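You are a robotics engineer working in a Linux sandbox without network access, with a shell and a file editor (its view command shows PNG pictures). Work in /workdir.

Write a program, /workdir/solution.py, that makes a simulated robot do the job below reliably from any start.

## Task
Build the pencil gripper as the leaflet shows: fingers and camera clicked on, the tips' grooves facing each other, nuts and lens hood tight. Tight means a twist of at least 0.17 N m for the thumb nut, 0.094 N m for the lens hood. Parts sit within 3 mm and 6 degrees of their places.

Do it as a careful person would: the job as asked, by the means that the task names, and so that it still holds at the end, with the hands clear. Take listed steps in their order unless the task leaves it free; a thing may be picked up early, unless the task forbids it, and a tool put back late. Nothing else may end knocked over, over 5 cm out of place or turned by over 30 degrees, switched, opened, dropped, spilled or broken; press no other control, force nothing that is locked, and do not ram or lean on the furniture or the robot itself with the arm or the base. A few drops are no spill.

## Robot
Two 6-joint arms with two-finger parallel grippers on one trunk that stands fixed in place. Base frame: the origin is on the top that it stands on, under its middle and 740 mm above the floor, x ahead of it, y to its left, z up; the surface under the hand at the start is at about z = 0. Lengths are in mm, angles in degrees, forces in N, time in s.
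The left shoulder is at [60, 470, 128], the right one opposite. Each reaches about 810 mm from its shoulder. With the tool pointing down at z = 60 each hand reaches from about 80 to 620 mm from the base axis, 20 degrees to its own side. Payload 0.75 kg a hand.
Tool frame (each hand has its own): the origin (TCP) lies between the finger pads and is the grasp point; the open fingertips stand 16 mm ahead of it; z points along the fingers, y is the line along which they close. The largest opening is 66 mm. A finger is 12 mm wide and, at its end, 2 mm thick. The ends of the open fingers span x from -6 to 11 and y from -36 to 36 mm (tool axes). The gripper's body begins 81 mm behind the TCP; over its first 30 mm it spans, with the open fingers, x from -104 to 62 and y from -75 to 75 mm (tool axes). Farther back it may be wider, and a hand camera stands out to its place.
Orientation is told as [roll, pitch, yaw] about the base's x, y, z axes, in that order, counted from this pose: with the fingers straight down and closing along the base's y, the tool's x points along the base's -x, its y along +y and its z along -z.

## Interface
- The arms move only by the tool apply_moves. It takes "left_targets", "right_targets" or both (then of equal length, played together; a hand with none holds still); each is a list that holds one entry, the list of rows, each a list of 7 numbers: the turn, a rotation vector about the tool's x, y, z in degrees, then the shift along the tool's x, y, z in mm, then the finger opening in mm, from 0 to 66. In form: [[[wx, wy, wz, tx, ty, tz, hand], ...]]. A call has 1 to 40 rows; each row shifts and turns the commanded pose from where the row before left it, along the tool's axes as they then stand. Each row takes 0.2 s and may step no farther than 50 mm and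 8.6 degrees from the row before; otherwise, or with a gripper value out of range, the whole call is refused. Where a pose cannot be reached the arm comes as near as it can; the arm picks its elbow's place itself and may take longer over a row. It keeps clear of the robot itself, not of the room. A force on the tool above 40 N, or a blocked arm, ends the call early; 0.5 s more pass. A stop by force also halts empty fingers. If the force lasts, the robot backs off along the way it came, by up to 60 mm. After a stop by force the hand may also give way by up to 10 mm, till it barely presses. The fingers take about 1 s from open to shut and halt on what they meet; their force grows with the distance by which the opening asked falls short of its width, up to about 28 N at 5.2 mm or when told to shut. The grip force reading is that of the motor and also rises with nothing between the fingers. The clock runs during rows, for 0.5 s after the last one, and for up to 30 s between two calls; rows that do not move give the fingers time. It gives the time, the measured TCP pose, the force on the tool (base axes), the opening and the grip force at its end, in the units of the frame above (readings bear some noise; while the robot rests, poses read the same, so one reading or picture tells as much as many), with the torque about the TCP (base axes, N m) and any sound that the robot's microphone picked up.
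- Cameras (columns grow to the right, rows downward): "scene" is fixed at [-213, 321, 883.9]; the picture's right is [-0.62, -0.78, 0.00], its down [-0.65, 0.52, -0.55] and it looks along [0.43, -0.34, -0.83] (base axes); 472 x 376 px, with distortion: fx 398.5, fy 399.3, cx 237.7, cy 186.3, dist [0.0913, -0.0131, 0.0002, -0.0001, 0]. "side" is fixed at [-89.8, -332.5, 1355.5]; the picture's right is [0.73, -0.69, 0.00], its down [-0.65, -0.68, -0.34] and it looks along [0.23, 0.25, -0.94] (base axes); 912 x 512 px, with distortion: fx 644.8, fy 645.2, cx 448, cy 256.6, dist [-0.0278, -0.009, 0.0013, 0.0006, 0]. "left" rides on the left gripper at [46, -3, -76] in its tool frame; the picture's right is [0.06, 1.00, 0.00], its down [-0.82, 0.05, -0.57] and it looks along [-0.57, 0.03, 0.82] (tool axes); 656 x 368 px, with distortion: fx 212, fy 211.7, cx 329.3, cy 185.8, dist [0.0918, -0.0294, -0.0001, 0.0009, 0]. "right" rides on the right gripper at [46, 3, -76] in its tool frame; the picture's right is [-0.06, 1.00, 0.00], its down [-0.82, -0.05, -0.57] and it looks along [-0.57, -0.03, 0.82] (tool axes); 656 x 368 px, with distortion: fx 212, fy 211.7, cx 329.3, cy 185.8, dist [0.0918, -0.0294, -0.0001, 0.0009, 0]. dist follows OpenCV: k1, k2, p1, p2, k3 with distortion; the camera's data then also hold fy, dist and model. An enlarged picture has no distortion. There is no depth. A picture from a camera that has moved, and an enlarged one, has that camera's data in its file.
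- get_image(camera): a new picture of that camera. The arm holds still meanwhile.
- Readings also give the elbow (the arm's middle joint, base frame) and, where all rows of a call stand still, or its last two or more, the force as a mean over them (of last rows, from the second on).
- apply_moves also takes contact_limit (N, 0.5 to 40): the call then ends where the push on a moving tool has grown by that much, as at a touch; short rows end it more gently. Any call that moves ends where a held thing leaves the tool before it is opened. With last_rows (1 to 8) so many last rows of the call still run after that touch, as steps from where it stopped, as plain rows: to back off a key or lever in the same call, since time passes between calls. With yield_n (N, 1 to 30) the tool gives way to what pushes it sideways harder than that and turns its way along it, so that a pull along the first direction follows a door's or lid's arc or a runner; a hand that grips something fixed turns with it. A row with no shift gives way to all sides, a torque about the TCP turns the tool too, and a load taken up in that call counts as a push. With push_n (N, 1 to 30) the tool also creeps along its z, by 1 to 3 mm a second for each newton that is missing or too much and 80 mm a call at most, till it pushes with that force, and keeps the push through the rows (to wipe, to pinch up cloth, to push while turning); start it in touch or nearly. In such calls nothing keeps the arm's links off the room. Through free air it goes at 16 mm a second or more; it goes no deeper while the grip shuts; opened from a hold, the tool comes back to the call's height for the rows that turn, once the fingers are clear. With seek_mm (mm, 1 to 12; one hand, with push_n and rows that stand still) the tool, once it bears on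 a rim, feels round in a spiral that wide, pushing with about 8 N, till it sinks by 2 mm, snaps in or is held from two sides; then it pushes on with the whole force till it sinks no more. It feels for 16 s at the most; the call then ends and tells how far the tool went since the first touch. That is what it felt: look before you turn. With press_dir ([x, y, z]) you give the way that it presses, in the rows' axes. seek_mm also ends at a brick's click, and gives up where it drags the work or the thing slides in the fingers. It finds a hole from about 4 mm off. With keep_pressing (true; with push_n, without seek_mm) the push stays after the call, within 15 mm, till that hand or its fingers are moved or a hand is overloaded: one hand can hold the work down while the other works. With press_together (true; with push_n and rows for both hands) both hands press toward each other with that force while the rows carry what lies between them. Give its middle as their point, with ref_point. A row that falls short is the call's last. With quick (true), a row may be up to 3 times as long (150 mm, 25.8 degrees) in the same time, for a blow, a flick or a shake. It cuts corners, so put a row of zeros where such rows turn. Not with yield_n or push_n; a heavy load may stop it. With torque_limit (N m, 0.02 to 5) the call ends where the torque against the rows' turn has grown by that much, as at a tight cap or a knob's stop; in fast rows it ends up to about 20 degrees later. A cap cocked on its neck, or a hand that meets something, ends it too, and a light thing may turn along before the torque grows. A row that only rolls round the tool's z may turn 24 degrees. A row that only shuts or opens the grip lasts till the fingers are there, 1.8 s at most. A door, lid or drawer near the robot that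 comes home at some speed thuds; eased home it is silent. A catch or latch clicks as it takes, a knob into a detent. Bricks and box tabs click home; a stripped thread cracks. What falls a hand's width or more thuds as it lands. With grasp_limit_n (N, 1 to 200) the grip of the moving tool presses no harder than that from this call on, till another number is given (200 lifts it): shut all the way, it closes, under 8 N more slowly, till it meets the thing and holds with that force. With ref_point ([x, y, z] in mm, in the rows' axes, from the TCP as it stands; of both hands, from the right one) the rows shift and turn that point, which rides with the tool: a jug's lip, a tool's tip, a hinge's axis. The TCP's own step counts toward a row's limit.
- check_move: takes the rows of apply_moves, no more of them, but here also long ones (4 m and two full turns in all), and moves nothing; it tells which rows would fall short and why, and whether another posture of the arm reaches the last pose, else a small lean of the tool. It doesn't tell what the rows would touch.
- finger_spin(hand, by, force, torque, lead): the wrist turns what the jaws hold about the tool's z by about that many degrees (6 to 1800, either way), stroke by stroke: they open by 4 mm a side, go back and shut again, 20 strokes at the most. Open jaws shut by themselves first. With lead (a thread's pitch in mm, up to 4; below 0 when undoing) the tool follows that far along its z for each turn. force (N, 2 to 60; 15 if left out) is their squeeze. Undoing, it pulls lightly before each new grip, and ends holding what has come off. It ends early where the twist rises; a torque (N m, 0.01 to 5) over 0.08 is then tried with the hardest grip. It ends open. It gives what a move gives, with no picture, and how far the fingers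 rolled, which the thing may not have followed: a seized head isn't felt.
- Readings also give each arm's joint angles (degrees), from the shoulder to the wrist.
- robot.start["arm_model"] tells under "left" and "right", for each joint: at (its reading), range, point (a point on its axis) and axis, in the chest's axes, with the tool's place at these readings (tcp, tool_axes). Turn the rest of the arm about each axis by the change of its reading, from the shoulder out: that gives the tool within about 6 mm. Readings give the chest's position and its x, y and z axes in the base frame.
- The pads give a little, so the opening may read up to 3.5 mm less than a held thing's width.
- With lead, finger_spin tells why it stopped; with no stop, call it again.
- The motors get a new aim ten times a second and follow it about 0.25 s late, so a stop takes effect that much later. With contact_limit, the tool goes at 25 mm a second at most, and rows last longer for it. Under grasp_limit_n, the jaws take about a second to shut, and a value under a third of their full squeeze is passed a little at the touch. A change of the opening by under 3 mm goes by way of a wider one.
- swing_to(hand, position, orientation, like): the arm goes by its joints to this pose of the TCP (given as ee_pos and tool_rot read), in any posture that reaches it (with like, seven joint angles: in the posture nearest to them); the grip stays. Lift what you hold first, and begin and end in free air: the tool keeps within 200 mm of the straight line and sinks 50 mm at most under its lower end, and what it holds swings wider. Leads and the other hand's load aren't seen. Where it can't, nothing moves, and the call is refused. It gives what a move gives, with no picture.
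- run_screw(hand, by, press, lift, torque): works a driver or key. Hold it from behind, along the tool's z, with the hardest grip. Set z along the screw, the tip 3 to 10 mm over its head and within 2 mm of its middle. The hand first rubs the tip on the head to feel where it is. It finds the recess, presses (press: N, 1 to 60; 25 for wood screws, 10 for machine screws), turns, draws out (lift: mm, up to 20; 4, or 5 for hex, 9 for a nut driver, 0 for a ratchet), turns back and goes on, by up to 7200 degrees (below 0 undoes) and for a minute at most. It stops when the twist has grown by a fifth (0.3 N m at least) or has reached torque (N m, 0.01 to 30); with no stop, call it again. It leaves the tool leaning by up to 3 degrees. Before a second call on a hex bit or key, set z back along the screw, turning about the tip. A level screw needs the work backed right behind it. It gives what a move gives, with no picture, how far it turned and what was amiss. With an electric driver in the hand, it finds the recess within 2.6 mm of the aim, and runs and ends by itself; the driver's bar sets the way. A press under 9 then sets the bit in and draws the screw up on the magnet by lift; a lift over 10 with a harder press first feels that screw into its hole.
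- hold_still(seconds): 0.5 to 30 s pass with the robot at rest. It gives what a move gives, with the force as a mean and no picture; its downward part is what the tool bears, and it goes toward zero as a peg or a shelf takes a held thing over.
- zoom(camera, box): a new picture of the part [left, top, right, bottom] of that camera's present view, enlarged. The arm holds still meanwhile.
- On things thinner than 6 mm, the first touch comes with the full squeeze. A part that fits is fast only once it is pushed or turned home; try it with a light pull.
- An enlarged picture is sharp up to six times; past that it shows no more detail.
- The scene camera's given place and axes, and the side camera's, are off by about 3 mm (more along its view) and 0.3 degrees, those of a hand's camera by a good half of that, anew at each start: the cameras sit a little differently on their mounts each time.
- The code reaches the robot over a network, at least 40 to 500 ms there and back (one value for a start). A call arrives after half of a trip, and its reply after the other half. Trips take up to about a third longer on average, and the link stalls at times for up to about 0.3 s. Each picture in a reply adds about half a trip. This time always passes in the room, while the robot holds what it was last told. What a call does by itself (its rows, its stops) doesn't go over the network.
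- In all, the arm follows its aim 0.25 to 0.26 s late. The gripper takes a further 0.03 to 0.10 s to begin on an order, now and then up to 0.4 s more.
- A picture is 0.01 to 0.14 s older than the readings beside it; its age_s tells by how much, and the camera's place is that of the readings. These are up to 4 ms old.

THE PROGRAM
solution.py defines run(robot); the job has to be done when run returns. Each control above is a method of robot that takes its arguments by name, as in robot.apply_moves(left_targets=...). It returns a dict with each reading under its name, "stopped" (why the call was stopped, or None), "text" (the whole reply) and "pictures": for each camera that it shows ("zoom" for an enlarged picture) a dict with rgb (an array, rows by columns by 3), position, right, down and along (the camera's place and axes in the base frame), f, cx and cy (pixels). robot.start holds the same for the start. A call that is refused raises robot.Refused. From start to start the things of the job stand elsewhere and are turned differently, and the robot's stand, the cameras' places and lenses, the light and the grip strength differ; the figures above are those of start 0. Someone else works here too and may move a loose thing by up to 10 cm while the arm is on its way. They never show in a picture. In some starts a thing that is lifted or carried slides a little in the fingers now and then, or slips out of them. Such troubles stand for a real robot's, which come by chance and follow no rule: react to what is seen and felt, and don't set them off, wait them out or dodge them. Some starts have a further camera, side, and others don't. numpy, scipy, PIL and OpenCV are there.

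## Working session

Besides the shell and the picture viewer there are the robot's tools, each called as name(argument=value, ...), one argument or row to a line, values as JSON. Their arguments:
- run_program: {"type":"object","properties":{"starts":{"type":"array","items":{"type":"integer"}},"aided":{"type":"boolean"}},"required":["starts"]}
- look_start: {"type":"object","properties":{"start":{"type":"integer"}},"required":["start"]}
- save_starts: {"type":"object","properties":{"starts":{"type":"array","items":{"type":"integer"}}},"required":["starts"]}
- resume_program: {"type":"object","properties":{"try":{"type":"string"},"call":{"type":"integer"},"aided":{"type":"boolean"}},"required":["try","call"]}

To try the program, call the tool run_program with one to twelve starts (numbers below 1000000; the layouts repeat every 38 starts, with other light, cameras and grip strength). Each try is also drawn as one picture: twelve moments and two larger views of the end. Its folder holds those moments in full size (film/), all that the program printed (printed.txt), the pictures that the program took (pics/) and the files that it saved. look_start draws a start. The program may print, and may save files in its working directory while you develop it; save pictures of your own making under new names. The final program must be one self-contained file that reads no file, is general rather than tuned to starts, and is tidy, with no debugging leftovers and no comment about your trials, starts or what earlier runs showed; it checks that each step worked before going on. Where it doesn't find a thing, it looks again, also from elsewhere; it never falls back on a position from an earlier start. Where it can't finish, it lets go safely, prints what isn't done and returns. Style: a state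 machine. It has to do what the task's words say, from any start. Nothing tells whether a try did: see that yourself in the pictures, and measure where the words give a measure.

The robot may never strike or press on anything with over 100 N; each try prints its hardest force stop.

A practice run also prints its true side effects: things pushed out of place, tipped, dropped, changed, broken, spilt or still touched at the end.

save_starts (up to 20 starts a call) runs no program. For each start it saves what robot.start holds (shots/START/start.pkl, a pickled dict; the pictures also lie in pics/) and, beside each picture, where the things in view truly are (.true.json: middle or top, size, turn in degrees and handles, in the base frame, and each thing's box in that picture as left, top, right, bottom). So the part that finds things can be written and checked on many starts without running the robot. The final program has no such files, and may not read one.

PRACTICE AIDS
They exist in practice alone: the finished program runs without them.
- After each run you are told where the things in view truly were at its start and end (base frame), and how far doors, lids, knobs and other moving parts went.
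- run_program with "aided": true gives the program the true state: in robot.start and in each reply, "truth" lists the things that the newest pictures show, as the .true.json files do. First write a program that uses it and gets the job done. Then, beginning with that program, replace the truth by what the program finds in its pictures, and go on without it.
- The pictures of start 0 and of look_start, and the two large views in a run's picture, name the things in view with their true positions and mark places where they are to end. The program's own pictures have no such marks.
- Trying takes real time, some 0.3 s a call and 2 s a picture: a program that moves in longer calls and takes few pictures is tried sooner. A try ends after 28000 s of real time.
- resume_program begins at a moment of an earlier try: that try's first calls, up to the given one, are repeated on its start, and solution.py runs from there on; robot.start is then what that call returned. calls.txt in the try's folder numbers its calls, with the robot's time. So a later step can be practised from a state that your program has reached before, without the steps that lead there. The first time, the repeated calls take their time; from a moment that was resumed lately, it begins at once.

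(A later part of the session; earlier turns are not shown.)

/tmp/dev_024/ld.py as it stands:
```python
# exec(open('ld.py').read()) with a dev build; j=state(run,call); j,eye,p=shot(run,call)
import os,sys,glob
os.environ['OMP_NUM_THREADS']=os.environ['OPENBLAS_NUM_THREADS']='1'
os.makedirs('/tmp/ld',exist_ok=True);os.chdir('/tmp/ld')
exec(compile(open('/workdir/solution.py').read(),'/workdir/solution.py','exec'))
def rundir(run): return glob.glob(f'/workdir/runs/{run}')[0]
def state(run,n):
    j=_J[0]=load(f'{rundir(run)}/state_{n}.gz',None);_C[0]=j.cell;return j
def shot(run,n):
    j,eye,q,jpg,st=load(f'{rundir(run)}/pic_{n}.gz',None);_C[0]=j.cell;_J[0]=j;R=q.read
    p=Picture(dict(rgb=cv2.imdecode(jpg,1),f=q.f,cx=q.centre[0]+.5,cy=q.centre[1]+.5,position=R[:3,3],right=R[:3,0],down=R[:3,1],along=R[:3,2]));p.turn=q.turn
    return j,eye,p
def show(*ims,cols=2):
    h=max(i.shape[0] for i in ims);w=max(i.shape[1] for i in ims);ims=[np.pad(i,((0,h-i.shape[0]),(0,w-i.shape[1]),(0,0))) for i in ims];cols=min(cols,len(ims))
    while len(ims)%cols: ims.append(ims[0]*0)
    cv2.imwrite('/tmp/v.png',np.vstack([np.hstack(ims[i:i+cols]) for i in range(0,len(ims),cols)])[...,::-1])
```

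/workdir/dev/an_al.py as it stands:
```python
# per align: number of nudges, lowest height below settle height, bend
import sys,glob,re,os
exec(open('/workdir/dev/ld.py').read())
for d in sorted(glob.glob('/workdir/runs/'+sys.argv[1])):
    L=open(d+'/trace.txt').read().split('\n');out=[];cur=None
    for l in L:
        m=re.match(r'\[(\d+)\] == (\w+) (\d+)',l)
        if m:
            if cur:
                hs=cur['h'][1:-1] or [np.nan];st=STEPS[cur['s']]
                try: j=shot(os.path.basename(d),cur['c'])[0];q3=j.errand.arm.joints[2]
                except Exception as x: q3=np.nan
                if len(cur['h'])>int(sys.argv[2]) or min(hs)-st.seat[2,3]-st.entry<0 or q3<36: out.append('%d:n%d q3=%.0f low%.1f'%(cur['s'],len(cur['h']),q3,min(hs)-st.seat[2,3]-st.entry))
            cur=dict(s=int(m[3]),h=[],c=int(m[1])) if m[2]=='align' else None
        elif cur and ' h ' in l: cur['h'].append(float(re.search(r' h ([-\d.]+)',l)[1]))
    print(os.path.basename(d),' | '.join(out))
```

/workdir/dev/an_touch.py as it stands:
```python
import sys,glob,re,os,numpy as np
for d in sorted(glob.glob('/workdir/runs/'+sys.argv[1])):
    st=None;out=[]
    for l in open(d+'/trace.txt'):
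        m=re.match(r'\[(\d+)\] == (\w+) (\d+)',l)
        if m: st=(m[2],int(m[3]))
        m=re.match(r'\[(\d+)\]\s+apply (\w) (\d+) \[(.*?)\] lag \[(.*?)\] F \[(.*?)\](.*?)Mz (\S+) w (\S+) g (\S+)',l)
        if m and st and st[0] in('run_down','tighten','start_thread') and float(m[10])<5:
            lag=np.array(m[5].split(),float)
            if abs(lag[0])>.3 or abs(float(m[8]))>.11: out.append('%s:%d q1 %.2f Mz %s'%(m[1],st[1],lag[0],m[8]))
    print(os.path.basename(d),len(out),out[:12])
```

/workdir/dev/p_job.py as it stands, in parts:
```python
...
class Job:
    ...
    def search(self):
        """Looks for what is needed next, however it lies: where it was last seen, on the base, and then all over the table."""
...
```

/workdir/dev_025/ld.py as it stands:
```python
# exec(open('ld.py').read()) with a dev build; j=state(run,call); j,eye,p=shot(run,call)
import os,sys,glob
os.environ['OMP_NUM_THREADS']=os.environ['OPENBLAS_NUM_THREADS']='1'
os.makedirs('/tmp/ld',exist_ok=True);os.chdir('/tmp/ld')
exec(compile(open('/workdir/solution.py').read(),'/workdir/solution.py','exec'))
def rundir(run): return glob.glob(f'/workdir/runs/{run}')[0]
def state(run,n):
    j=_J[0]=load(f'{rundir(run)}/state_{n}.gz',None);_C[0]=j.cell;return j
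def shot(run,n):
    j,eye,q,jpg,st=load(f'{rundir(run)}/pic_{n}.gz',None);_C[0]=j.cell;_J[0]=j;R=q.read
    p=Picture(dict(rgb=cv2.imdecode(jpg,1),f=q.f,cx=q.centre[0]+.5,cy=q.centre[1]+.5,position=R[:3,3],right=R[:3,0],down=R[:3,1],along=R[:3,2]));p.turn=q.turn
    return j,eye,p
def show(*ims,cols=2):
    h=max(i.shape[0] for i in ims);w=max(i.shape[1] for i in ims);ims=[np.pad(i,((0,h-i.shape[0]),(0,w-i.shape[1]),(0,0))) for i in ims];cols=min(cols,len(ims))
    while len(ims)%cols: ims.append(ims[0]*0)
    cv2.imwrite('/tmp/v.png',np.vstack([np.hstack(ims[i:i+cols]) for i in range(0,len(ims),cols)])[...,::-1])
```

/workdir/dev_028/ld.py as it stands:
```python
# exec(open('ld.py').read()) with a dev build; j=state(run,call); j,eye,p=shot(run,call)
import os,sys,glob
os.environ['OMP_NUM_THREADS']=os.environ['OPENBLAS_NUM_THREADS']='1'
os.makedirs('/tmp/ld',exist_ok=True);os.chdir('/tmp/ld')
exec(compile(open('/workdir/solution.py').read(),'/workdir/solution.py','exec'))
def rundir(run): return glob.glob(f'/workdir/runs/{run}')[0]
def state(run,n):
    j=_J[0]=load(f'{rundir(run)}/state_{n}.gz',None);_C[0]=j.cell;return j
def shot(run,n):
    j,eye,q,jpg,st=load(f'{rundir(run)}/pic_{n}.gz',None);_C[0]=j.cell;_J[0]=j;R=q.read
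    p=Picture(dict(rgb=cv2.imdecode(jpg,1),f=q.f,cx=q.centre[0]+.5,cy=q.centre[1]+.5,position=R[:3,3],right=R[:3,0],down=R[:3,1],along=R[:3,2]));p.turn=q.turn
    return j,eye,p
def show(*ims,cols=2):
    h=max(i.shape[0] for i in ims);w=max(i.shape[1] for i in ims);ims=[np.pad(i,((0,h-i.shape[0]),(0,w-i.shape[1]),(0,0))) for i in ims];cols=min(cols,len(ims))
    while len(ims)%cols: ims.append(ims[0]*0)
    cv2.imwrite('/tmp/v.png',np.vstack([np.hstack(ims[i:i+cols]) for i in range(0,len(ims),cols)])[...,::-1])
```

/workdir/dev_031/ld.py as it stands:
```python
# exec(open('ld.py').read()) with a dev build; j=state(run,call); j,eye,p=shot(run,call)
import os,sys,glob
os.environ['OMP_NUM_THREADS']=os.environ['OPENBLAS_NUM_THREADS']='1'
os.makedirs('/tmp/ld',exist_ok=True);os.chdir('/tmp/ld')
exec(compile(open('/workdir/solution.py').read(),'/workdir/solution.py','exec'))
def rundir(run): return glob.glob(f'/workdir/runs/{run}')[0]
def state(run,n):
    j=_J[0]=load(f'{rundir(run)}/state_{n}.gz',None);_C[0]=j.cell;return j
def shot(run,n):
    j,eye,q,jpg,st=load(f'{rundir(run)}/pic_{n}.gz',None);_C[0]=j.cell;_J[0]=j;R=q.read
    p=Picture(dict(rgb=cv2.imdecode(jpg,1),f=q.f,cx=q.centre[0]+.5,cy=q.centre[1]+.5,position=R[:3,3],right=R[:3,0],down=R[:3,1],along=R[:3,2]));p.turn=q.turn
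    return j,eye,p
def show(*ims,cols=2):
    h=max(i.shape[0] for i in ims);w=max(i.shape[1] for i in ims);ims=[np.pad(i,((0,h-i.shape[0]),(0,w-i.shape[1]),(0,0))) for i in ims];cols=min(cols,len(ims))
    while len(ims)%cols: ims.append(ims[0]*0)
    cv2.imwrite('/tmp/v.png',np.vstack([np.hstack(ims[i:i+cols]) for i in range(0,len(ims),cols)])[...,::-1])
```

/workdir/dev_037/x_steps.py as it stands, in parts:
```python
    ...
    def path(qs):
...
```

run_program(
  starts=[114,115,117,119,120,124,127,128,129,130,134,136],
)

```text
start 114: the program ran to its end; ended at 2199 s after 1104 calls; force stops 0; side effects: none; picture: runs/037_start114/film.png
truly, at the start (base frame, mm): gripper motor middle [489.0, 218.0, 28.0], turned -159.0 degrees; driver board middle [349.0, 167.0, 18.0], turned -83.0 degrees; light ring middle [151.0, 64.0, 4.0], turned 135.0 degrees; motor shell middle [91.0, 262.0, 12.0], turned -96.0 degrees; jaw guide middle [217.0, 238.0, 8.0], turned -84.0 degrees; pinion middle [288.0, 73.0, 5.0], turned 64.0 degrees; slotted cover middle [320.0, 274.0, 15.0], turned -117.0 degrees; ball bearing middle [177.0, -109.0, 5.0], turned -13.0 degrees; toothed jaw middle [255.0, -281.0, 17.0], turned 113.0 degrees; grooved tip middle [129.0, -355.0, 15.0], turned 74.0 degrees; toothed jaw middle [247.0, -176.0, 17.0], turned -59.0 degrees; grooved tip middle [193.0, -179.0, 15.0], turned -21.0 degrees; camera post middle [168.0, -257.0, 25.0], turned 127.0 degrees; thumb nut middle [371.0, 85.0, 12.0], turned 35.0 degrees; gripper finger middle [232.0, -352.0, 26.0], turned -75.0 degrees; thumb nut middle [329.0, -391.0, 12.0], turned -74.0 degrees
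truly, at the end (base frame, mm): gripper motor middle [270.0, -50.0, 56.0], turned 180.0 degrees; driver board middle [270.0, -77.0, 41.0], turned 90.0 degrees; light ring middle [270.0, -51.0, 32.0], turned 90.0 degrees; motor shell middle [270.0, -51.0, 48.0], turned 90.0 degrees; jaw guide middle [270.0, -50.0, 68.0], turned 90.0 degrees; pinion middle [270.0, -50.0, 70.0], turned -121.0 degrees; slotted cover middle [271.0, -50.0, 79.0], turned 90.0 degrees; ball bearing middle [270.0, -50.0, 79.0], turned -9.0 degrees; toothed jaw middle [254.0, -49.0, 82.0], turned 90.0 degrees; grooved tip middle [270.0, -66.0, 138.0], turned 90.0 degrees; toothed jaw middle [287.0, -50.0, 82.0], turned -90.0 degrees; grooved tip middle [271.0, -35.0, 138.0], turned -90.0 degrees; camera post middle [318.0, -50.0, 53.0], turned -89.0 degrees; thumb nut middle [270.0, -96.0, 94.0], turned 177.0 degrees; gripper finger middle [261.0, -65.0, 113.0], turned 90.0 degrees; thumb nut middle [270.0, -4.0, 94.0], turned -64.0 degrees
a part has left the hand
the gripper is built

start 115: the program ran to its end; ended at 2102 s after 1139 calls; force stops 0; side effects: none; picture: runs/037_start115/film.png
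truly, at the start (base frame, mm): gripper motor middle [371.0, -40.0, 28.0], turned -112.0 degrees; driver board middle [392.0, 264.0, 18.0], turned -84.0 degrees; light ring middle [274.0, 216.0, 4.0], turned -164.0 degrees; motor shell middle [142.0, 93.0, 12.0], turned 125.0 degrees; jaw guide middle [216.0, 333.0, 8.0], turned -36.0 degrees; pinion middle [455.0, 222.0, 5.0], turned -174.0 degrees; slotted cover middle [449.0, 432.0, 15.0], turned -119.0 degrees; ball bearing middle [157.0, -151.0, 5.0], turned 178.0 degrees; toothed jaw middle [425.0, -322.0, 17.0], turned 0.0 degrees; grooved tip middle [225.0, 98.0, 15.0], turned -119.0 degrees; toothed jaw middle [379.0, -229.0, 17.0], turned 162.0 degrees; grooved tip middle [563.0, -60.0, 15.0], turned 139.0 degrees; camera post middle [207.0, -34.0, 25.0], turned -97.0 degrees; thumb nut middle [117.0, -145.0, 12.0], turned -51.0 degrees; gripper finger middle [474.0, -274.0, 26.0], turned -138.0 degrees; thumb nut middle [303.0, -29.0, 12.0], turned 10.0 degrees
truly, at the end (base frame, mm): gripper motor middle [321.0, 100.0, 56.0], turned 0.0 degrees; driver board middle [320.0, 73.0, 41.0], turned -90.0 degrees; light ring middle [320.0, 99.0, 32.0], turned 90.0 degrees; motor shell middle [320.0, 100.0, 48.0], turned -90.0 degrees; jaw guide middle [320.0, 100.0, 68.0], turned -90.0 degrees; pinion middle [321.0, 100.0, 70.0], turned 149.0 degrees; slotted cover middle [320.0, 100.0, 79.0], turned 90.0 degrees; ball bearing middle [320.0, 100.0, 79.0], turned -71.0 degrees; toothed jaw middle [303.0, 100.0, 82.0], turned 89.0 degrees; grooved tip middle [321.0, 115.0, 138.0], turned -90.0 degrees; toothed jaw middle [338.0, 100.0, 82.0], turned -90.0 degrees; grooved tip middle [320.0, 84.0, 138.0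], turned 89.0 degrees; camera post middle [368.0, 100.0, 53.0], turned 179.0 degrees; thumb nut middle [320.0, 54.0, 94.0], turned -138.0 degrees; gripper finger middle [330.0, 116.0, 113.0], turned -89.0 degrees; thumb nut middle [320.0, 146.0, 94.0], turned -137.0 degrees
a part has left the hand
the light ring is not fast in its seat
the gripper is built

start 117: the program ran to its end; ended at 2936 s after 1366 calls; force stops 0; side effects: none; picture: runs/037_start117/film.png
truly, at the start (base frame, mm): gripper motor middle [449.0, -210.0, 28.0], turned -180.0 degrees; driver board middle [490.0, 48.0, 18.0], turned -100.0 degrees; light ring middle [192.0, 40.0, 4.0], turned -96.0 degrees; motor shell middle [344.0, 103.0, 12.0], turned -102.0 degrees; jaw guide middle [166.0, 211.0, 8.0], turned -14.0 degrees; pinion middle [383.0, -217.0, 5.0], turned 95.0 degrees; slotted cover middle [374.0, 258.0, 15.0], turned -94.0 degrees; ball bearing middle [137.0, -357.0, 5.0], turned -49.0 degrees; toothed jaw middle [451.0, -31.0, 17.0], turned -91.0 degrees; grooved tip middle [287.0, -324.0, 15.0], turned 118.0 degrees; toothed jaw middle [397.0, -446.0, 17.0], turned 76.0 degrees; grooved tip middle [335.0, -165.0, 15.0], turned -136.0 degrees; camera post middle [279.0, 50.0, 25.0], turned -2.0 degrees; thumb nut middle [533.0, -312.0, 12.0], turned 2.0 degrees; gripper finger middle [113.0, -45.0, 26.0], turned -163.0 degrees; thumb nut middle [236.0, -268.0, 12.0], turned 24.0 degrees
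truly, at the end (base frame, mm): gripper motor middle [320.0, -50.0, 56.0], turned -90.0 degrees; driver board middle [320.0, -78.0, 41.0], turned -90.0 degrees; light ring middle [320.0, -50.0, 32.0], turned -90.0 degrees; motor shell middle [320.0, -50.0, 48.0], turned -90.0 degrees; jaw guide middle [320.0, -50.0, 68.0], turned 90.0 degrees; pinion middle [320.0, -49.0, 70.0], turned 147.0 degrees; slotted cover middle [320.0, -50.0, 79.0], turned 90.0 degrees; ball bearing middle [320.0, -50.0, 79.0], turned 104.0 degrees; toothed jaw middle [337.0, -49.0, 82.0], turned -90.0 degrees; grooved tip middle [321.0, -33.0, 138.0], turned -89.0 degrees; toothed jaw middle [304.0, -48.0, 82.0], turned 89.0 degrees; grooved tip middle [320.0, -65.0, 138.0], turned 89.0 degrees; camera post middle [368.0, -50.0, 53.0], turned 89.0 degrees; thumb nut middle [320.0, -96.0, 94.0], turned -127.0 degrees; gripper finger middle [311.0, -65.0, 113.0], turned 89.0 degrees; thumb nut middle [320.0, -4.0, 94.0], turned -138.0 degrees
the toothed jaw is not where it was
the grip on the lens hood is not as wide as it should be
the gripper is built

start 119: the program ran to its end; ended at 2051 s after 1252 calls; force stops 0; side effects: none; picture: runs/037_start119/film.png
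truly, at the start (base frame, mm): gripper motor middle [194.0, 344.0, 28.0], turned 122.0 degrees; driver board middle [473.0, 198.0, 18.0], turned -90.0 degrees; light ring middle [212.0, 226.0, 4.0], turned 101.0 degrees; motor shell middle [305.0, 281.0, 12.0], turned -96.0 degrees; jaw guide middle [71.0, 294.0, 8.0], turned -46.0 degrees; pinion middle [392.0, -102.0, 5.0], turned -102.0 degrees; slotted cover middle [300.0, 420.0, 15.0], turned -108.0 degrees; ball bearing middle [181.0, 102.0, 5.0], turned 150.0 degrees; toothed jaw middle [309.0, -113.0, 17.0], turned 174.0 degrees; grooved tip middle [178.0, -81.0, 15.0], turned -24.0 degrees; toothed jaw middle [359.0, -197.0, 17.0], turned 171.0 degrees; grooved tip middle [367.0, -14.0, 15.0], turned -151.0 degrees; camera post middle [483.0, -31.0, 25.0], turned 53.0 degrees; thumb nut middle [270.0, -169.0, 12.0], turned 121.0 degrees; gripper finger middle [212.0, 10.0, 26.0], turned -175.0 degrees; thumb nut middle [135.0, -126.0, 12.0], turned 104.0 degrees
truly, at the end (base frame, mm): gripper motor middle [320.0, 100.0, 56.0], turned 90.0 degrees; driver board middle [320.0, 72.0, 41.0], turned -90.0 degrees; light ring middle [320.0, 100.0, 32.0], turned 90.0 degrees; motor shell middle [321.0, 100.0, 48.0], turned -90.0 degrees; jaw guide middle [320.0, 100.0, 68.0], turned -90.0 degrees; pinion middle [320.0, 100.0, 70.0], turned -149.0 degrees; slotted cover middle [320.0, 100.0, 79.0], turned 90.0 degrees; ball bearing middle [320.0, 100.0, 79.0], turned 112.0 degrees; toothed jaw middle [303.0, 100.0, 82.0], turned 90.0 degrees; grooved tip middle [320.0, 116.0, 138.0], turned -91.0 degrees; toothed jaw middle [337.0, 100.0, 82.0], turned -89.0 degrees; grooved tip middle [319.0, 84.0,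 138.0], turned 90.0 degrees; camera post middle [368.0, 100.0, 53.0], turned -92.0 degrees; thumb nut middle [320.0, 54.0, 94.0], turned 160.0 degrees; gripper finger middle [329.0, 116.0, 113.0], turned -89.0 degrees; thumb nut middle [320.0, 146.0, 94.0], turned 93.0 degrees
a part has left the hand
the gripper is built

start 120: the program ran to its end; ended at 1963 s after 1027 calls; force stops 0; side effects: none; picture: runs/037_start120/film.png
truly, at the start (base frame, mm): gripper motor middle [395.0, -83.0, 28.0], turned -5.0 degrees; driver board middle [397.0, 116.0, 18.0], turned -84.0 degrees; light ring middle [493.0, 276.0, 4.0], turned 143.0 degrees; motor shell middle [255.0, 103.0, 12.0], turned 157.0 degrees; jaw guide middle [124.0, 323.0, 8.0], turned -97.0 degrees; pinion middle [179.0, -338.0, 5.0], turned 44.0 degrees; slotted cover middle [290.0, 232.0, 15.0], turned -76.0 degrees; ball bearing middle [72.0, -98.0, 5.0], turned -73.0 degrees; toothed jaw middle [245.0, -273.0, 17.0], turned 31.0 degrees; grooved tip middle [57.0, -329.0, 15.0], turned 158.0 degrees; toothed jaw middle [372.0, -187.0, 17.0], turned -79.0 degrees; grooved tip middle [327.0, -388.0, 15.0], turned -103.0 degrees; camera post middle [118.0, -94.0, 25.0], turned -87.0 degrees; thumb nut middle [419.0, -206.0, 12.0], turned -22.0 degrees; gripper finger middle [203.0, -211.0, 26.0], turned -175.0 degrees; thumb nut middle [162.0, -94.0, 12.0], turned 158.0 degrees
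truly, at the end (base frame, mm): gripper motor middle [270.0, -50.0, 56.0], turned 0.0 degrees; driver board middle [270.0, -78.0, 41.0], turned 90.0 degrees; light ring middle [270.0, -50.0, 32.0], turned -90.0 degrees; motor shell middle [270.0, -50.0, 48.0], turned -90.0 degrees; jaw guide middle [270.0, -50.0, 68.0], turned 90.0 degrees; pinion middle [271.0, -50.0, 70.0], turned 66.0 degrees; slotted cover middle [270.0, -50.0, 79.0], turned 90.0 degrees; ball bearing middle [270.0, -50.0, 79.0], turned -15.0 degrees; toothed jaw middle [253.0, -51.0, 82.0], turned 91.0 degrees; grooved tip middle [270.0, -67.0, 138.0], turned 90.0 degrees; toothed jaw middle [287.0, -50.0, 82.0], turned -90.0 degrees; grooved tip middle [270.0, -34.0, 138.0], turned -90.0 degrees; camera post middle [318.0, -50.0, 53.0], turned 0.0 degrees; thumb nut middle [270.0, -4.0, 94.0], turned 34.0 degrees; gripper finger middle [280.0, -34.0, 113.0], turned -90.0 degrees; thumb nut middle [270.0, -96.0, 94.0], turned 159.0 degrees
the gripper is built

start 124: the program ran to its end; ended at 1905 s after 1104 calls; force stops 0; side effects: none; picture: runs/037_start124/film.png
truly, at the start (base frame, mm): gripper motor middle [186.0, 83.0, 28.0], turned 58.0 degrees; driver board middle [491.0, 129.0, 18.0], turned -101.0 degrees; light ring middle [344.0, 112.0, 4.0], turned 69.0 degrees; motor shell middle [466.0, -23.0, 12.0], turned 37.0 degrees; jaw guide middle [45.0, 187.0, 8.0], turned 151.0 degrees; pinion middle [217.0, -38.0, 5.0], turned 0.0 degrees; slotted cover middle [321.0, 262.0, 15.0], turned -61.0 degrees; ball bearing middle [480.0, 73.0, 5.0], turned -85.0 degrees; toothed jaw middle [513.0, -333.0, 17.0], turned 122.0 degrees; grooved tip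 middle [400.0, -164.0, 15.0], turned 79.0 degrees; toothed jaw middle [145.0, -30.0, 17.0], turned -14.0 degrees; grooved tip middle [484.0, -162.0, 15.0], turned 40.0 degrees; camera post middle [282.0, -206.0, 25.0], turned -58.0 degrees; thumb nut middle [388.0, -208.0, 12.0], turned -86.0 degrees; gripper finger middle [97.0, -314.0, 26.0], turned 45.0 degrees; thumb nut middle [331.0, -350.0, 12.0], turned 152.0 degrees
truly, at the end (base frame, mm): gripper motor middle [320.0, -50.0, 56.0], turned 90.0 degrees; driver board middle [320.0, -77.0, 41.0], turned -90.0 degrees; light ring middle [320.0, -50.0, 32.0], turned 90.0 degrees; motor shell middle [321.0, -50.0, 48.0], turned 90.0 degrees; jaw guide middle [321.0, -50.0, 68.0], turned -90.0 degrees; pinion middle [320.0, -50.0, 70.0], turned -3.0 degrees; slotted cover middle [320.0, -50.0, 79.0], turned 90.0 degrees; ball bearing middle [320.0, -50.0, 79.0], turned -124.0 degrees; toothed jaw middle [337.0, -51.0, 82.0], turned -89.0 degrees; grooved tip middle [320.0, -65.0, 138.0], turned 90.0 degrees; toothed jaw middle [303.0, -49.0, 82.0], turned 90.0 degrees; grooved tip middle [320.0, -36.0, 138.0], turned -89.0 degrees; camera post middle [368.0, -50.0, 53.0], turned 86.0 degrees; thumb nut middle [320.0, -96.0, 94.0], turned -114.0 degrees; gripper finger middle [311.0, -65.0, 113.0], turned 90.0 degrees; thumb nut middle [320.0, -4.0, 94.0], turned -85.0 degrees
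the motor shell is not seen in the hand
a part has left the hand
the motor shell is not where it was
the hand does not come to rest round the thumb nut
the gripper is built

start 127: the program ran to its end; ended at 1885 s after 988 calls; force stops 0; side effects: none; picture: runs/037_start127/film.png
truly, at the start (base frame, mm): gripper motor middle [357.0, -173.0, 28.0], turned -41.0 degrees; driver board middle [462.0, 221.0, 18.0], turned -90.0 degrees; light ring middle [333.0, 335.0, 4.0], turned 114.0 degrees; motor shell middle [292.0, 163.0, 12.0], turned -99.0 degrees; jaw guide middle [220.0, 408.0, 8.0], turned -92.0 degrees; pinion middle [141.0, -329.0, 5.0], turned 179.0 degrees; slotted cover middle [186.0, 247.0, 15.0], turned -73.0 degrees; ball bearing middle [135.0, -234.0, 5.0], turned -165.0 degrees; toothed jaw middle [125.0, 39.0, 17.0], turned 22.0 degrees; grooved tip middle [287.0, -89.0, 15.0], turned -152.0 degrees; toothed jaw middle [414.0, 109.0, 17.0], turned 158.0 degrees; grooved tip middle [434.0, -189.0, 15.0], turned -145.0 degrees; camera post middle [89.0, -264.0, 25.0], turned 119.0 degrees; thumb nut middle [213.0, -64.0, 12.0], turned 121.0 degrees; gripper finger middle [244.0, -218.0, 26.0], turned -9.0 degrees; thumb nut middle [317.0, -366.0, 12.0], turned -64.0 degrees
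truly, at the end (base frame, mm): gripper motor middle [270.0, 0.0, 56.0], turned 0.0 degrees; driver board middle [270.0, -28.0, 41.0], turned 90.0 degrees; light ring middle [271.0, 0.0, 32.0], turned 90.0 degrees; motor shell middle [270.0, 0.0, 48.0], turned -90.0 degrees; jaw guide middle [270.0, 0.0, 68.0], turned 90.0 degrees; pinion middle [271.0, 0.0, 70.0], turned 28.0 degrees; slotted cover middle [270.0, 0.0, 79.0], turned -90.0 degrees; ball bearing middle [271.0, 0.0, 79.0], turned 176.0 degrees; toothed jaw middle [254.0, 1.0, 82.0], turned 89.0 degrees; grooved tip middle [270.0, -16.0, 138.0], turned 89.0 degrees; toothed jaw middle [287.0, 0.0, 82.0], turned -90.0 degrees; grooved tip middle [270.0, 16.0, 138.0], turned -90.0 degrees; camera post middle [318.0, 0.0, 53.0], turned -3.0 degrees; thumb nut middle [270.0, 46.0, 94.0], turned -7.0 degrees; gripper finger middle [261.0, -15.0, 113.0], turned 90.0 degrees; thumb nut middle [270.0, -46.0, 94.0], turned -59.0 degrees
the gripper is built

start 128: the program ran to its end; ended at 1986 s after 1089 calls; force stops 0; side effects: none; picture: runs/037_start128/film.png
truly, at the start (base frame, mm): gripper motor middle [301.0, -113.0, 28.0], turned -82.0 degrees; driver board middle [448.0, 197.0, 18.0], turned -53.0 degrees; light ring middle [157.0, 307.0, 4.0], turned -7.0 degrees; motor shell middle [300.0, 183.0, 12.0], turned 83.0 degrees; jaw guide middle [67.0, 151.0, 8.0], turned 108.0 degrees; pinion middle [189.0, 210.0, 5.0], turned 36.0 degrees; slotted cover middle [304.0, 389.0, 15.0], turned -113.0 degrees; ball bearing middle [327.0, -58.0, 5.0], turned -23.0 degrees; toothed jaw middle [311.0, -317.0, 17.0], turned 135.0 degrees; grooved tip middle [54.0, -229.0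, 15.0], turned -170.0 degrees; toothed jaw middle [450.0, -200.0, 17.0], turned 120.0 degrees; grooved tip middle [384.0, -87.0, 15.0], turned -135.0 degrees; camera post middle [178.0, 125.0, 25.0], turned 15.0 degrees; thumb nut middle [255.0, -139.0, 12.0], turned 2.0 degrees; gripper finger middle [288.0, -242.0, 26.0], turned -151.0 degrees; thumb nut middle [214.0, -288.0, 12.0], turned 112.0 degrees
truly, at the end (base frame, mm): gripper motor middle [270.0, 50.0, 56.0], turned 180.0 degrees; driver board middle [270.0, 22.0, 41.0], turned -90.0 degrees; light ring middle [271.0, 50.0, 32.0], turned -90.0 degrees; motor shell middle [270.0, 49.0, 48.0], turned 90.0 degrees; jaw guide middle [270.0, 50.0, 68.0], turned 90.0 degrees; pinion middle [270.0, 50.0, 70.0], turned 27.0 degrees; slotted cover middle [270.0, 50.0, 79.0], turned 90.0 degrees; ball bearing middle [270.0, 50.0, 79.0], turned -1.0 degrees; toothed jaw middle [254.0, 51.0, 82.0], turned 89.0 degrees; grooved tip middle [271.0, 66.0, 138.0], turned -91.0 degrees; toothed jaw middle [287.0, 49.0, 82.0], turned -90.0 degrees; grooved tip middle [270.0, 34.0, 138.0], turned 90.0 degrees; camera post middle [318.0, 50.0, 53.0], turned -92.0 degrees; thumb nut middle [270.0, 4.0, 94.0], turned -79.0 degrees; gripper finger middle [261.0, 35.0, 113.0], turned 89.0 degrees; thumb nut middle [270.0, 96.0, 94.0], turned 162.0 degrees
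the gripper is built

start 129: the program ran to its end; ended at 2287 s after 1141 calls; force stops 0; side effects: none; picture: runs/037_start129/film.png
truly, at the start (base frame, mm): gripper motor middle [341.0, 314.0, 28.0], turned 35.0 degrees; driver board middle [355.0, 236.0, 18.0], turned -113.0 degrees; light ring middle [148.0, 78.0, 4.0], turned 67.0 degrees; motor shell middle [61.0, 229.0, 12.0], turned 44.0 degrees; jaw guide middle [234.0, 460.0, 8.0], turned 52.0 degrees; pinion middle [165.0, 193.0, 5.0], turned 44.0 degrees; slotted cover middle [344.0, 424.0, 15.0], turned -94.0 degrees; ball bearing middle [401.0, -228.0, 5.0], turned 179.0 degrees; toothed jaw middle [320.0, -25.0, 17.0], turned 173.0 degrees; grooved tip middle [403.0, -174.0, 15.0], turned -163.0 degrees; toothed jaw middle [439.0, -62.0, 17.0], turned 169.0 degrees; grooved tip middle [170.0, -311.0, 15.0], turned -149.0 degrees; camera post middle [336.0, -75.0, 25.0], turned 59.0 degrees; thumb nut middle [325.0, -144.0, 12.0], turned -166.0 degrees; gripper finger middle [208.0, -38.0, 26.0], turned -96.0 degrees; thumb nut middle [534.0, -291.0, 12.0], turned 145.0 degrees
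truly, at the end (base frame, mm): gripper motor middle [320.0, 100.0, 56.0], turned 0.0 degrees; driver board middle [320.0, 73.0, 41.0], turned -90.0 degrees; light ring middle [320.0, 99.0, 32.0], turned 90.0 degrees; motor shell middle [320.0, 100.0, 48.0], turned 90.0 degrees; jaw guide middle [320.0, 100.0, 68.0], turned -90.0 degrees; pinion middle [320.0, 100.0, 70.0], turned 64.0 degrees; slotted cover middle [320.0, 100.0, 79.0], turned -90.0 degrees; ball bearing middle [320.0, 100.0, 79.0], turned 31.0 degrees; toothed jaw middle [337.0, 100.0, 82.0], turned -90.0 degrees; grooved tip middle [320.0, 116.0, 138.0], turned -89.0 degrees; toothed jaw middle [303.0, 99.0, 82.0], turned 91.0 degrees; grooved tip middle [320.0, 84.0, 138.0], turned 90.0 degrees; camera post middle [368.0, 100.0, 53.0], turned -93.0 degrees; thumb nut middle [320.0, 146.0, 94.0], turned -134.0 degrees; gripper finger middle [329.0, 116.0, 113.0], turned -90.0 degrees; thumb nut middle [320.0, 54.0, 94.0], turned -167.0 degrees
the gripper is built

start 130: the program ran to its end; ended at 2007 s after 1063 calls; force stops 0; side effects: none; picture: runs/037_start130/film.png
truly, at the start (base frame, mm): gripper motor middle [101.0, -20.0, 28.0], turned 119.0 degrees; driver board middle [368.0, 108.0, 18.0], turned -84.0 degrees; light ring middle [101.0, 159.0, 4.0], turned 15.0 degrees; motor shell middle [288.0, 140.0, 12.0], turned -93.0 degrees; jaw guide middle [114.0, 285.0, 8.0], turned -54.0 degrees; pinion middle [198.0, 35.0, 5.0], turned -127.0 degrees; slotted cover middle [315.0, 302.0, 15.0], turned -114.0 degrees; ball bearing middle [343.0, -438.0, 5.0], turned -1.0 degrees; toothed jaw middle [243.0, -212.0, 17.0], turned 96.0 degrees; grooved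 tip middle [322.0, -326.0, 15.0], turned 5.0 degrees; toothed jaw middle [126.0, -87.0, 17.0], turned -174.0 degrees; grooved tip middle [410.0, -439.0, 15.0], turned 137.0 degrees; camera post middle [6.0, -159.0, 25.0], turned 39.0 degrees; thumb nut middle [356.0, -157.0, 12.0], turned 78.0 degrees; gripper finger middle [358.0, -238.0, 26.0], turned 8.0 degrees; thumb nut middle [148.0, -278.0, 12.0], turned -127.0 degrees
truly, at the end (base frame, mm): gripper motor middle [270.0, -50.0, 56.0], turned 180.0 degrees; driver board middle [270.0, -77.0, 41.0], turned 90.0 degrees; light ring middle [270.0, -50.0, 32.0], turned -90.0 degrees; motor shell middle [270.0, -50.0, 48.0], turned 90.0 degrees; jaw guide middle [270.0, -49.0, 68.0], turned 90.0 degrees; pinion middle [270.0, -50.0, 70.0], turned 179.0 degrees; slotted cover middle [270.0, -49.0, 79.0], turned 90.0 degrees; ball bearing middle [270.0, -50.0, 79.0], turned 54.0 degrees; toothed jaw middle [253.0, -49.0, 82.0], turned 90.0 degrees; grooved tip middle [269.0, -65.0, 138.0], turned 90.0 degrees; toothed jaw middle [287.0, -51.0, 82.0], turned -89.0 degrees; grooved tip middle [270.0, -35.0, 138.0], turned -91.0 degrees; camera post middle [318.0, -50.0, 53.0], turned 178.0 degrees; thumb nut middle [270.0, -4.0, 94.0], turned 82.0 degrees; gripper finger middle [279.0, -35.0, 113.0], turned -90.0 degrees; thumb nut middle [270.0, -96.0, 94.0], turned -161.0 degrees
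the ball bearing is not where it was
the gripper is built

start 134: the program ran to its end; ended at 2039 s after 1061 calls; force stops 0; side effects: none; picture: runs/037_start134/film.png
truly, at the start (base frame, mm): gripper motor middle [197.0, -149.0, 28.0], turned -96.0 degrees; driver board middle [367.0, 111.0, 18.0], turned -66.0 degrees; light ring middle [130.0, 118.0, 4.0], turned 167.0 degrees; motor shell middle [131.0, -21.0, 12.0], turned 73.0 degrees; jaw guide middle [124.0, 298.0, 8.0], turned 82.0 degrees; pinion middle [301.0, 93.0, 5.0], turned 69.0 degrees; slotted cover middle [389.0, 271.0, 15.0], turned -69.0 degrees; ball bearing middle [209.0, -434.0, 5.0], turned 91.0 degrees; toothed jaw middle [298.0, -309.0, 17.0], turned -167.0 degrees; grooved tip middle [261.0, -393.0, 15.0], turned -104.0 degrees; toothed jaw middle [428.0, 28.0, 17.0], turned 135.0 degrees; grooved tip middle [365.0, -139.0, 15.0], turned 56.0 degrees; camera post middle [169.0, -319.0, 25.0], turned -70.0 degrees; thumb nut middle [346.0, -213.0, 12.0], turned -39.0 degrees; gripper finger middle [310.0, -357.0, 26.0], turned 57.0 degrees; thumb nut middle [406.0, -293.0, 12.0], turned 23.0 degrees
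truly, at the end (base frame, mm): gripper motor middle [270.0, -50.0, 56.0], turned -90.0 degrees; driver board middle [270.0, -77.0, 41.0], turned 90.0 degrees; light ring middle [270.0, -50.0, 32.0], turned -90.0 degrees; motor shell middle [270.0, -50.0, 48.0], turned 90.0 degrees; jaw guide middle [270.0, -51.0, 68.0], turned -90.0 degrees; pinion middle [270.0, -50.0, 70.0], turned -87.0 degrees; slotted cover middle [270.0, -51.0, 79.0], turned 90.0 degrees; ball bearing middle [270.0, -50.0, 79.0], turned 68.0 degrees; toothed jaw middle [287.0, -50.0, 82.0], turned -90.0 degrees; grooved tip middle [270.0, -34.0, 138.0], turned -90.0 degrees; toothed jaw middle [253.0, -50.0, 82.0], turned 90.0 degrees; grooved tip middle [270.0, -66.0, 138.0], turned 91.0 degrees; camera post middle [318.0, -50.0, 53.0], turned -91.0 degrees; thumb nut middle [270.0, -96.0, 94.0], turned -43.0 degrees; gripper finger middle [261.0, -66.0, 113.0], turned 90.0 degrees; thumb nut middle [270.0, -4.0, 94.0], turned 108.0 degrees
a part has left the hand
the pinion is not fast in its seat
the gripper is built

start 136: the program ran to its end; ended at 2276 s after 1128 calls; force stops 0; side effects: none; picture: runs/037_start136/film.png
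truly, at the start (base frame, mm): gripper motor middle [340.0, 524.0, 28.0], turned -58.0 degrees; driver board middle [333.0, 366.0, 18.0], turned -107.0 degrees; light ring middle [256.0, 264.0, 4.0], turned -178.0 degrees; motor shell middle [124.0, 113.0, 12.0], turned 66.0 degrees; jaw guide middle [213.0, 491.0, 8.0], turned -118.0 degrees; pinion middle [452.0, 170.0, 5.0], turned 10.0 degrees; slotted cover middle [436.0, 423.0, 15.0], turned -71.0 degrees; ball bearing middle [471.0, 273.0, 5.0], turned -14.0 degrees; toothed jaw middle [130.0, -28.0, 17.0], turned -62.0 degrees; grooved tip middle [352.0, 208.0, 15.0], turned 156.0 degrees; toothed jaw middle [287.0, -273.0, 17.0], turned -78.0 degrees; grooved tip middle [213.0, -32.0, 15.0], turned -49.0 degrees; camera post middle [297.0, -211.0, 25.0], turned -134.0 degrees; thumb nut middle [354.0, -51.0, 12.0], turned -68.0 degrees; gripper finger middle [82.0, -241.0, 26.0], turned 92.0 degrees; thumb nut middle [534.0, -218.0, 12.0], turned -124.0 degrees
truly, at the end (base frame, mm): gripper motor middle [320.0, 99.0, 56.0], turned -180.0 degrees; light ring middle [320.0, 100.0, 32.0], turned 90.0 degrees; motor shell middle [320.0, 100.0, 48.0], turned -90.0 degrees; jaw guide middle [320.0, 99.0, 68.0], turned -90.0 degrees; pinion middle [320.0, 99.0, 70.0], turned -40.0 degrees; slotted cover middle [320.0, 101.0, 79.0], turned -90.0 degrees; ball bearing middle [320.0, 100.0, 79.0], turned 36.0 degrees; toothed jaw middle [337.0, 98.0, 82.0], turned -91.0 degrees; grooved tip middle [320.0, 84.0, 138.0], turned 90.0 degrees; toothed jaw middle [303.0, 101.0, 82.0], turned 90.0 degrees; grooved tip middle [320.0, 114.0, 138.0], turned -91.0 degrees; camera post middle [368.0, 100.0, 53.0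], turned 178.0 degrees; thumb nut middle [320.0, 146.0, 94.0], turned 114.0 degrees; gripper finger middle [310.0, 85.0, 113.0], turned 90.0 degrees; thumb nut middle [320.0, 54.0, 94.0], turned -152.0 degrees; gripper finger middle [330.0, 114.0, 113.0], turned -91.0 degrees
the gripper is built
```

```bash
cd /workdir; cd runs; for d in 037_start*; do echo $d $(grep -o 'heard: .*' $d/trace.txt | sort | uniq -c | tr '\n' ' ') '|' $(grep EXAMINED $d/trace.txt | grep tip | sed 's/.*tip \(\w*\) \[ *\([-0-9.]*\).*/\1 \2/' | tr '\n' ' '); grep '== recover' $d/trace.txt | cut -c1-150; done; cat 037_start114/printed.txt | tail; ls 037_start114 | grep -v -E '^(ov_|pic_|state_|ground_)'
```

```text
037_start114 3 heard: snap | True 0.6 True 0.39
[240] == recover 3 cpu 85 a part has left the hand
037_start115 3 heard: snap | True 0.64 True 0.08
[150] == recover 2 cpu 87 a part has left the hand
[166] == recover 2 cpu 95 the light ring is not fast in its seat
037_start117 3 heard: snap | True -0.88 True 2.32 True -0.9 True 1.06
[421] == recover 7 cpu 313 the toothed jaw is not where it was
[1141] == recover 18 cpu 734 the grip on the lens hood is not as wide as it should be
037_start119 3 heard: snap | True 0.44 True 0.05
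[360] == recover 7 cpu 114 a part has left the hand
037_start120 3 heard: snap | True 0.03 True -2.8 True 0.15 True -0.84
037_start124 3 heard: snap | True 1.19 True 0.47
[217] == recover 3 cpu 110 the motor shell is not seen in the hand
[219] == recover 3 cpu 110 a part has left the hand
[232] == recover 3 cpu 118 the motor shell is not where it was
[527] == recover 10 cpu 167 the hand does not come to rest round the thumb nut
037_start127 3 heard: snap | True -0.14 True 0.36
037_start128 3 heard: snap | True 0.24 True 1.55 True 0.11 True 0.37
037_start129 3 heard: snap | True -0.08 True -1.74 True 0.02 True -0.44
037_start130 3 heard: snap | True 0.94 True 0.56
[427] == recover 9 cpu 123 the ball bearing is not where it was
037_start134 3 heard: snap | True -0.15 True 0.01
[257] == recover 5 cpu 115 a part has left the hand
[273] == recover 5 cpu 168 the pinion is not fast in its seat
037_start136 3 heard: snap | True 4.57 True 2.65 True 1.7 True 0.2
a part has left the hand
the gripper is built
calls.txt
film
film.png
pics
printed.txt
solution.py
trace.txt
```

```bash
cd /workdir/dev; export OMP_NUM_THREADS=1 OPENBLAS_NUM_THREADS=1; python an_al.py '037_*' 16; python an_touch.py '037_*'; cat > an_tw.py <<'E'
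import sys,glob,re,os,numpy as np
for d in sorted(glob.glob('/workdir/runs/'+sys.argv[1])):
    st=None;out=[];mz=[]
    for l in open(d+'/trace.txt'):
        m=re.match(r'\[(\d+)\] == (\w+) (\d+)',l)
        if m:
            if m[2]=='secure' and st[0]=='tighten': out.append('%d: idle %.2f end %s'%(st[1],np.median(idle or [0]),mz[-4:]))
            if m[2]=='start_thread': idle=[]
            st=(m[2],int(m[3]));mz=[]
        m=re.search(r'Mz (\S+) w',l)
        if m:
            mz.append(float(m[1]))
            if 'torque_limit' in l and 'stopped' not in l: idle.append(float(m[1]))
    print(os.path.basename(d),' | '.join(out))
E
python an_tw.py '037_*'
```

```text
037_start114 0:n31 q3=49 low2.1 | 1:n24 q3=46 low1.9 | 3:n7 q3=49 low-1.6
037_start115 
037_start117 6:n18 q3=78 low3.2 | 12:n6 q3=55 low-0.2
037_start119 1:n18 q3=72 low3.0
037_start120 3:n3 q3=47 low-0.9 | 5:n9 q3=65 low-0.9
037_start124 2:n20 q3=53 low1.4 | 3:n4 q3=67 low-0.9 | 14:n18 q3=56 low2.9
037_start127 0:n19 q3=54 low-0.4 | 6:n18 q3=63 low2.0
037_start128 7:n20 q3=49 low0.6 | 14:n9 q3=49 low-0.4
037_start129 0:n4 q3=78 low-0.9
037_start130 2:n17 q3=50 low3.4
037_start134 0:n6 q3=48 low-0.5 | 5:n5 q3=76 low-0.5 | 7:n17 q3=60 low2.6
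037_start136 4:n4 q3=108 low-0.9 | 7:n15 q3=57 low-0.7 | 14:n3 q3=78 low-0.3 | 17:n4 q3=74 low-0.3
037_start114 1 ['933:18 q1 0.37 Mz 0.03']
037_start115 0 []
037_start117 0 []
037_start119 0 []
037_start120 1 ['966:18 q1 0.33 Mz -0.07']
037_start124 1 ['523:10 q1 0.36 Mz -0.03']
037_start127 0 []
037_start128 0 []
037_start129 1 ['998:18 q1 0.31 Mz 0.0']
037_start130 0 []
037_start134 0 []
037_start136 0 []
037_start114 10: idle 0.02 end [0.22, 0.27, 0.27, 0.29] | 11: idle 0.04 end [0.23, 0.28, 0.25, 0.32] | 18: idle 0.04 end [0.15, 0.17, 0.18, 0.27]
037_start115 10: idle 0.06 end [0.26, 0.29, 0.29, 0.32] | 11: idle 0.04 end [0.18, 0.27, 0.33, 0.33] | 18: idle 0.04 end [0.2, 0.19, 0.17, 0.23]
037_start117 10: idle 0.04 end [0.26, 0.3, 0.27, 0.32] | 11: idle 0.07 end [0.3, 0.28, 0.3, 0.35] | 18: idle 0.04 end [0.13, 0.18, 0.2, 0.23]
037_start119 10: idle 0.03 end [0.18, 0.12, 0.33, 0.39] | 11: idle 0.03 end [0.23, 0.25, 0.31, 0.25] | 18: idle 0.03 end [0.08, 0.12, 0.2, 0.22]
037_start120 10: idle 0.08 end [0.15, 0.3, 0.31, 0.38] | 11: idle 0.06 end [0.23, 0.33, 0.29, 0.43] | 18: idle 0.04 end [0.13, 0.17, 0.18, 0.29]
037_start124 10: idle 0.04 end [0.26, 0.27, 0.28, 0.32] | 11: idle 0.04 end [-0.02, 0.33, 0.38, 0.44] | 18: idle 0.04 end [0.16, 0.17, 0.19, 0.24]
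037_start127 10: idle 0.06 end [0.29, 0.25, 0.33, 0.34] | 11: idle 0.04 end [0.25, 0.3, 0.25, 0.3] | 18: idle 0.05 end [0.17, 0.2, 0.19, 0.21]
037_start128 10: idle 0.05 end [0.2, 0.32, 0.32, 0.34] | 11: idle 0.04 end [0.15, 0.24, 0.29, 0.37] | 18: idle 0.05 end [0.15, 0.19, 0.17, 0.27]
037_start129 10: idle 0.06 end [0.23, 0.28, 0.29, 0.33] | 11: idle 0.04 end [0.25, 0.26, 0.3, 0.29] | 18: idle 0.07 end [0.21, 0.21, 0.23, 0.27]
037_start130 10: idle 0.04 end [0.26, 0.26, 0.33, 0.3] | 11: idle 0.06 end [0.25, 0.23, 0.33, 0.33] | 18: idle 0.04 end [0.16, 0.22, 0.17, 0.22]
037_start134 10: idle 0.03 end [0.25, 0.26, 0.29, 0.37] | 11: idle 0.04 end [0.19, 0.24, 0.29, 0.3] | 18: idle 0.02 end [0.12, 0.21, 0.16, 0.16]
037_start136 10: idle 0.06 end [0.26, 0.28, 0.31, 0.34] | 11: idle 0.05 end [0.25, 0.28, 0.33, 0.31] | 18: idle 0.03 end [0.01, 0.17, 0.17, 0.23]
```

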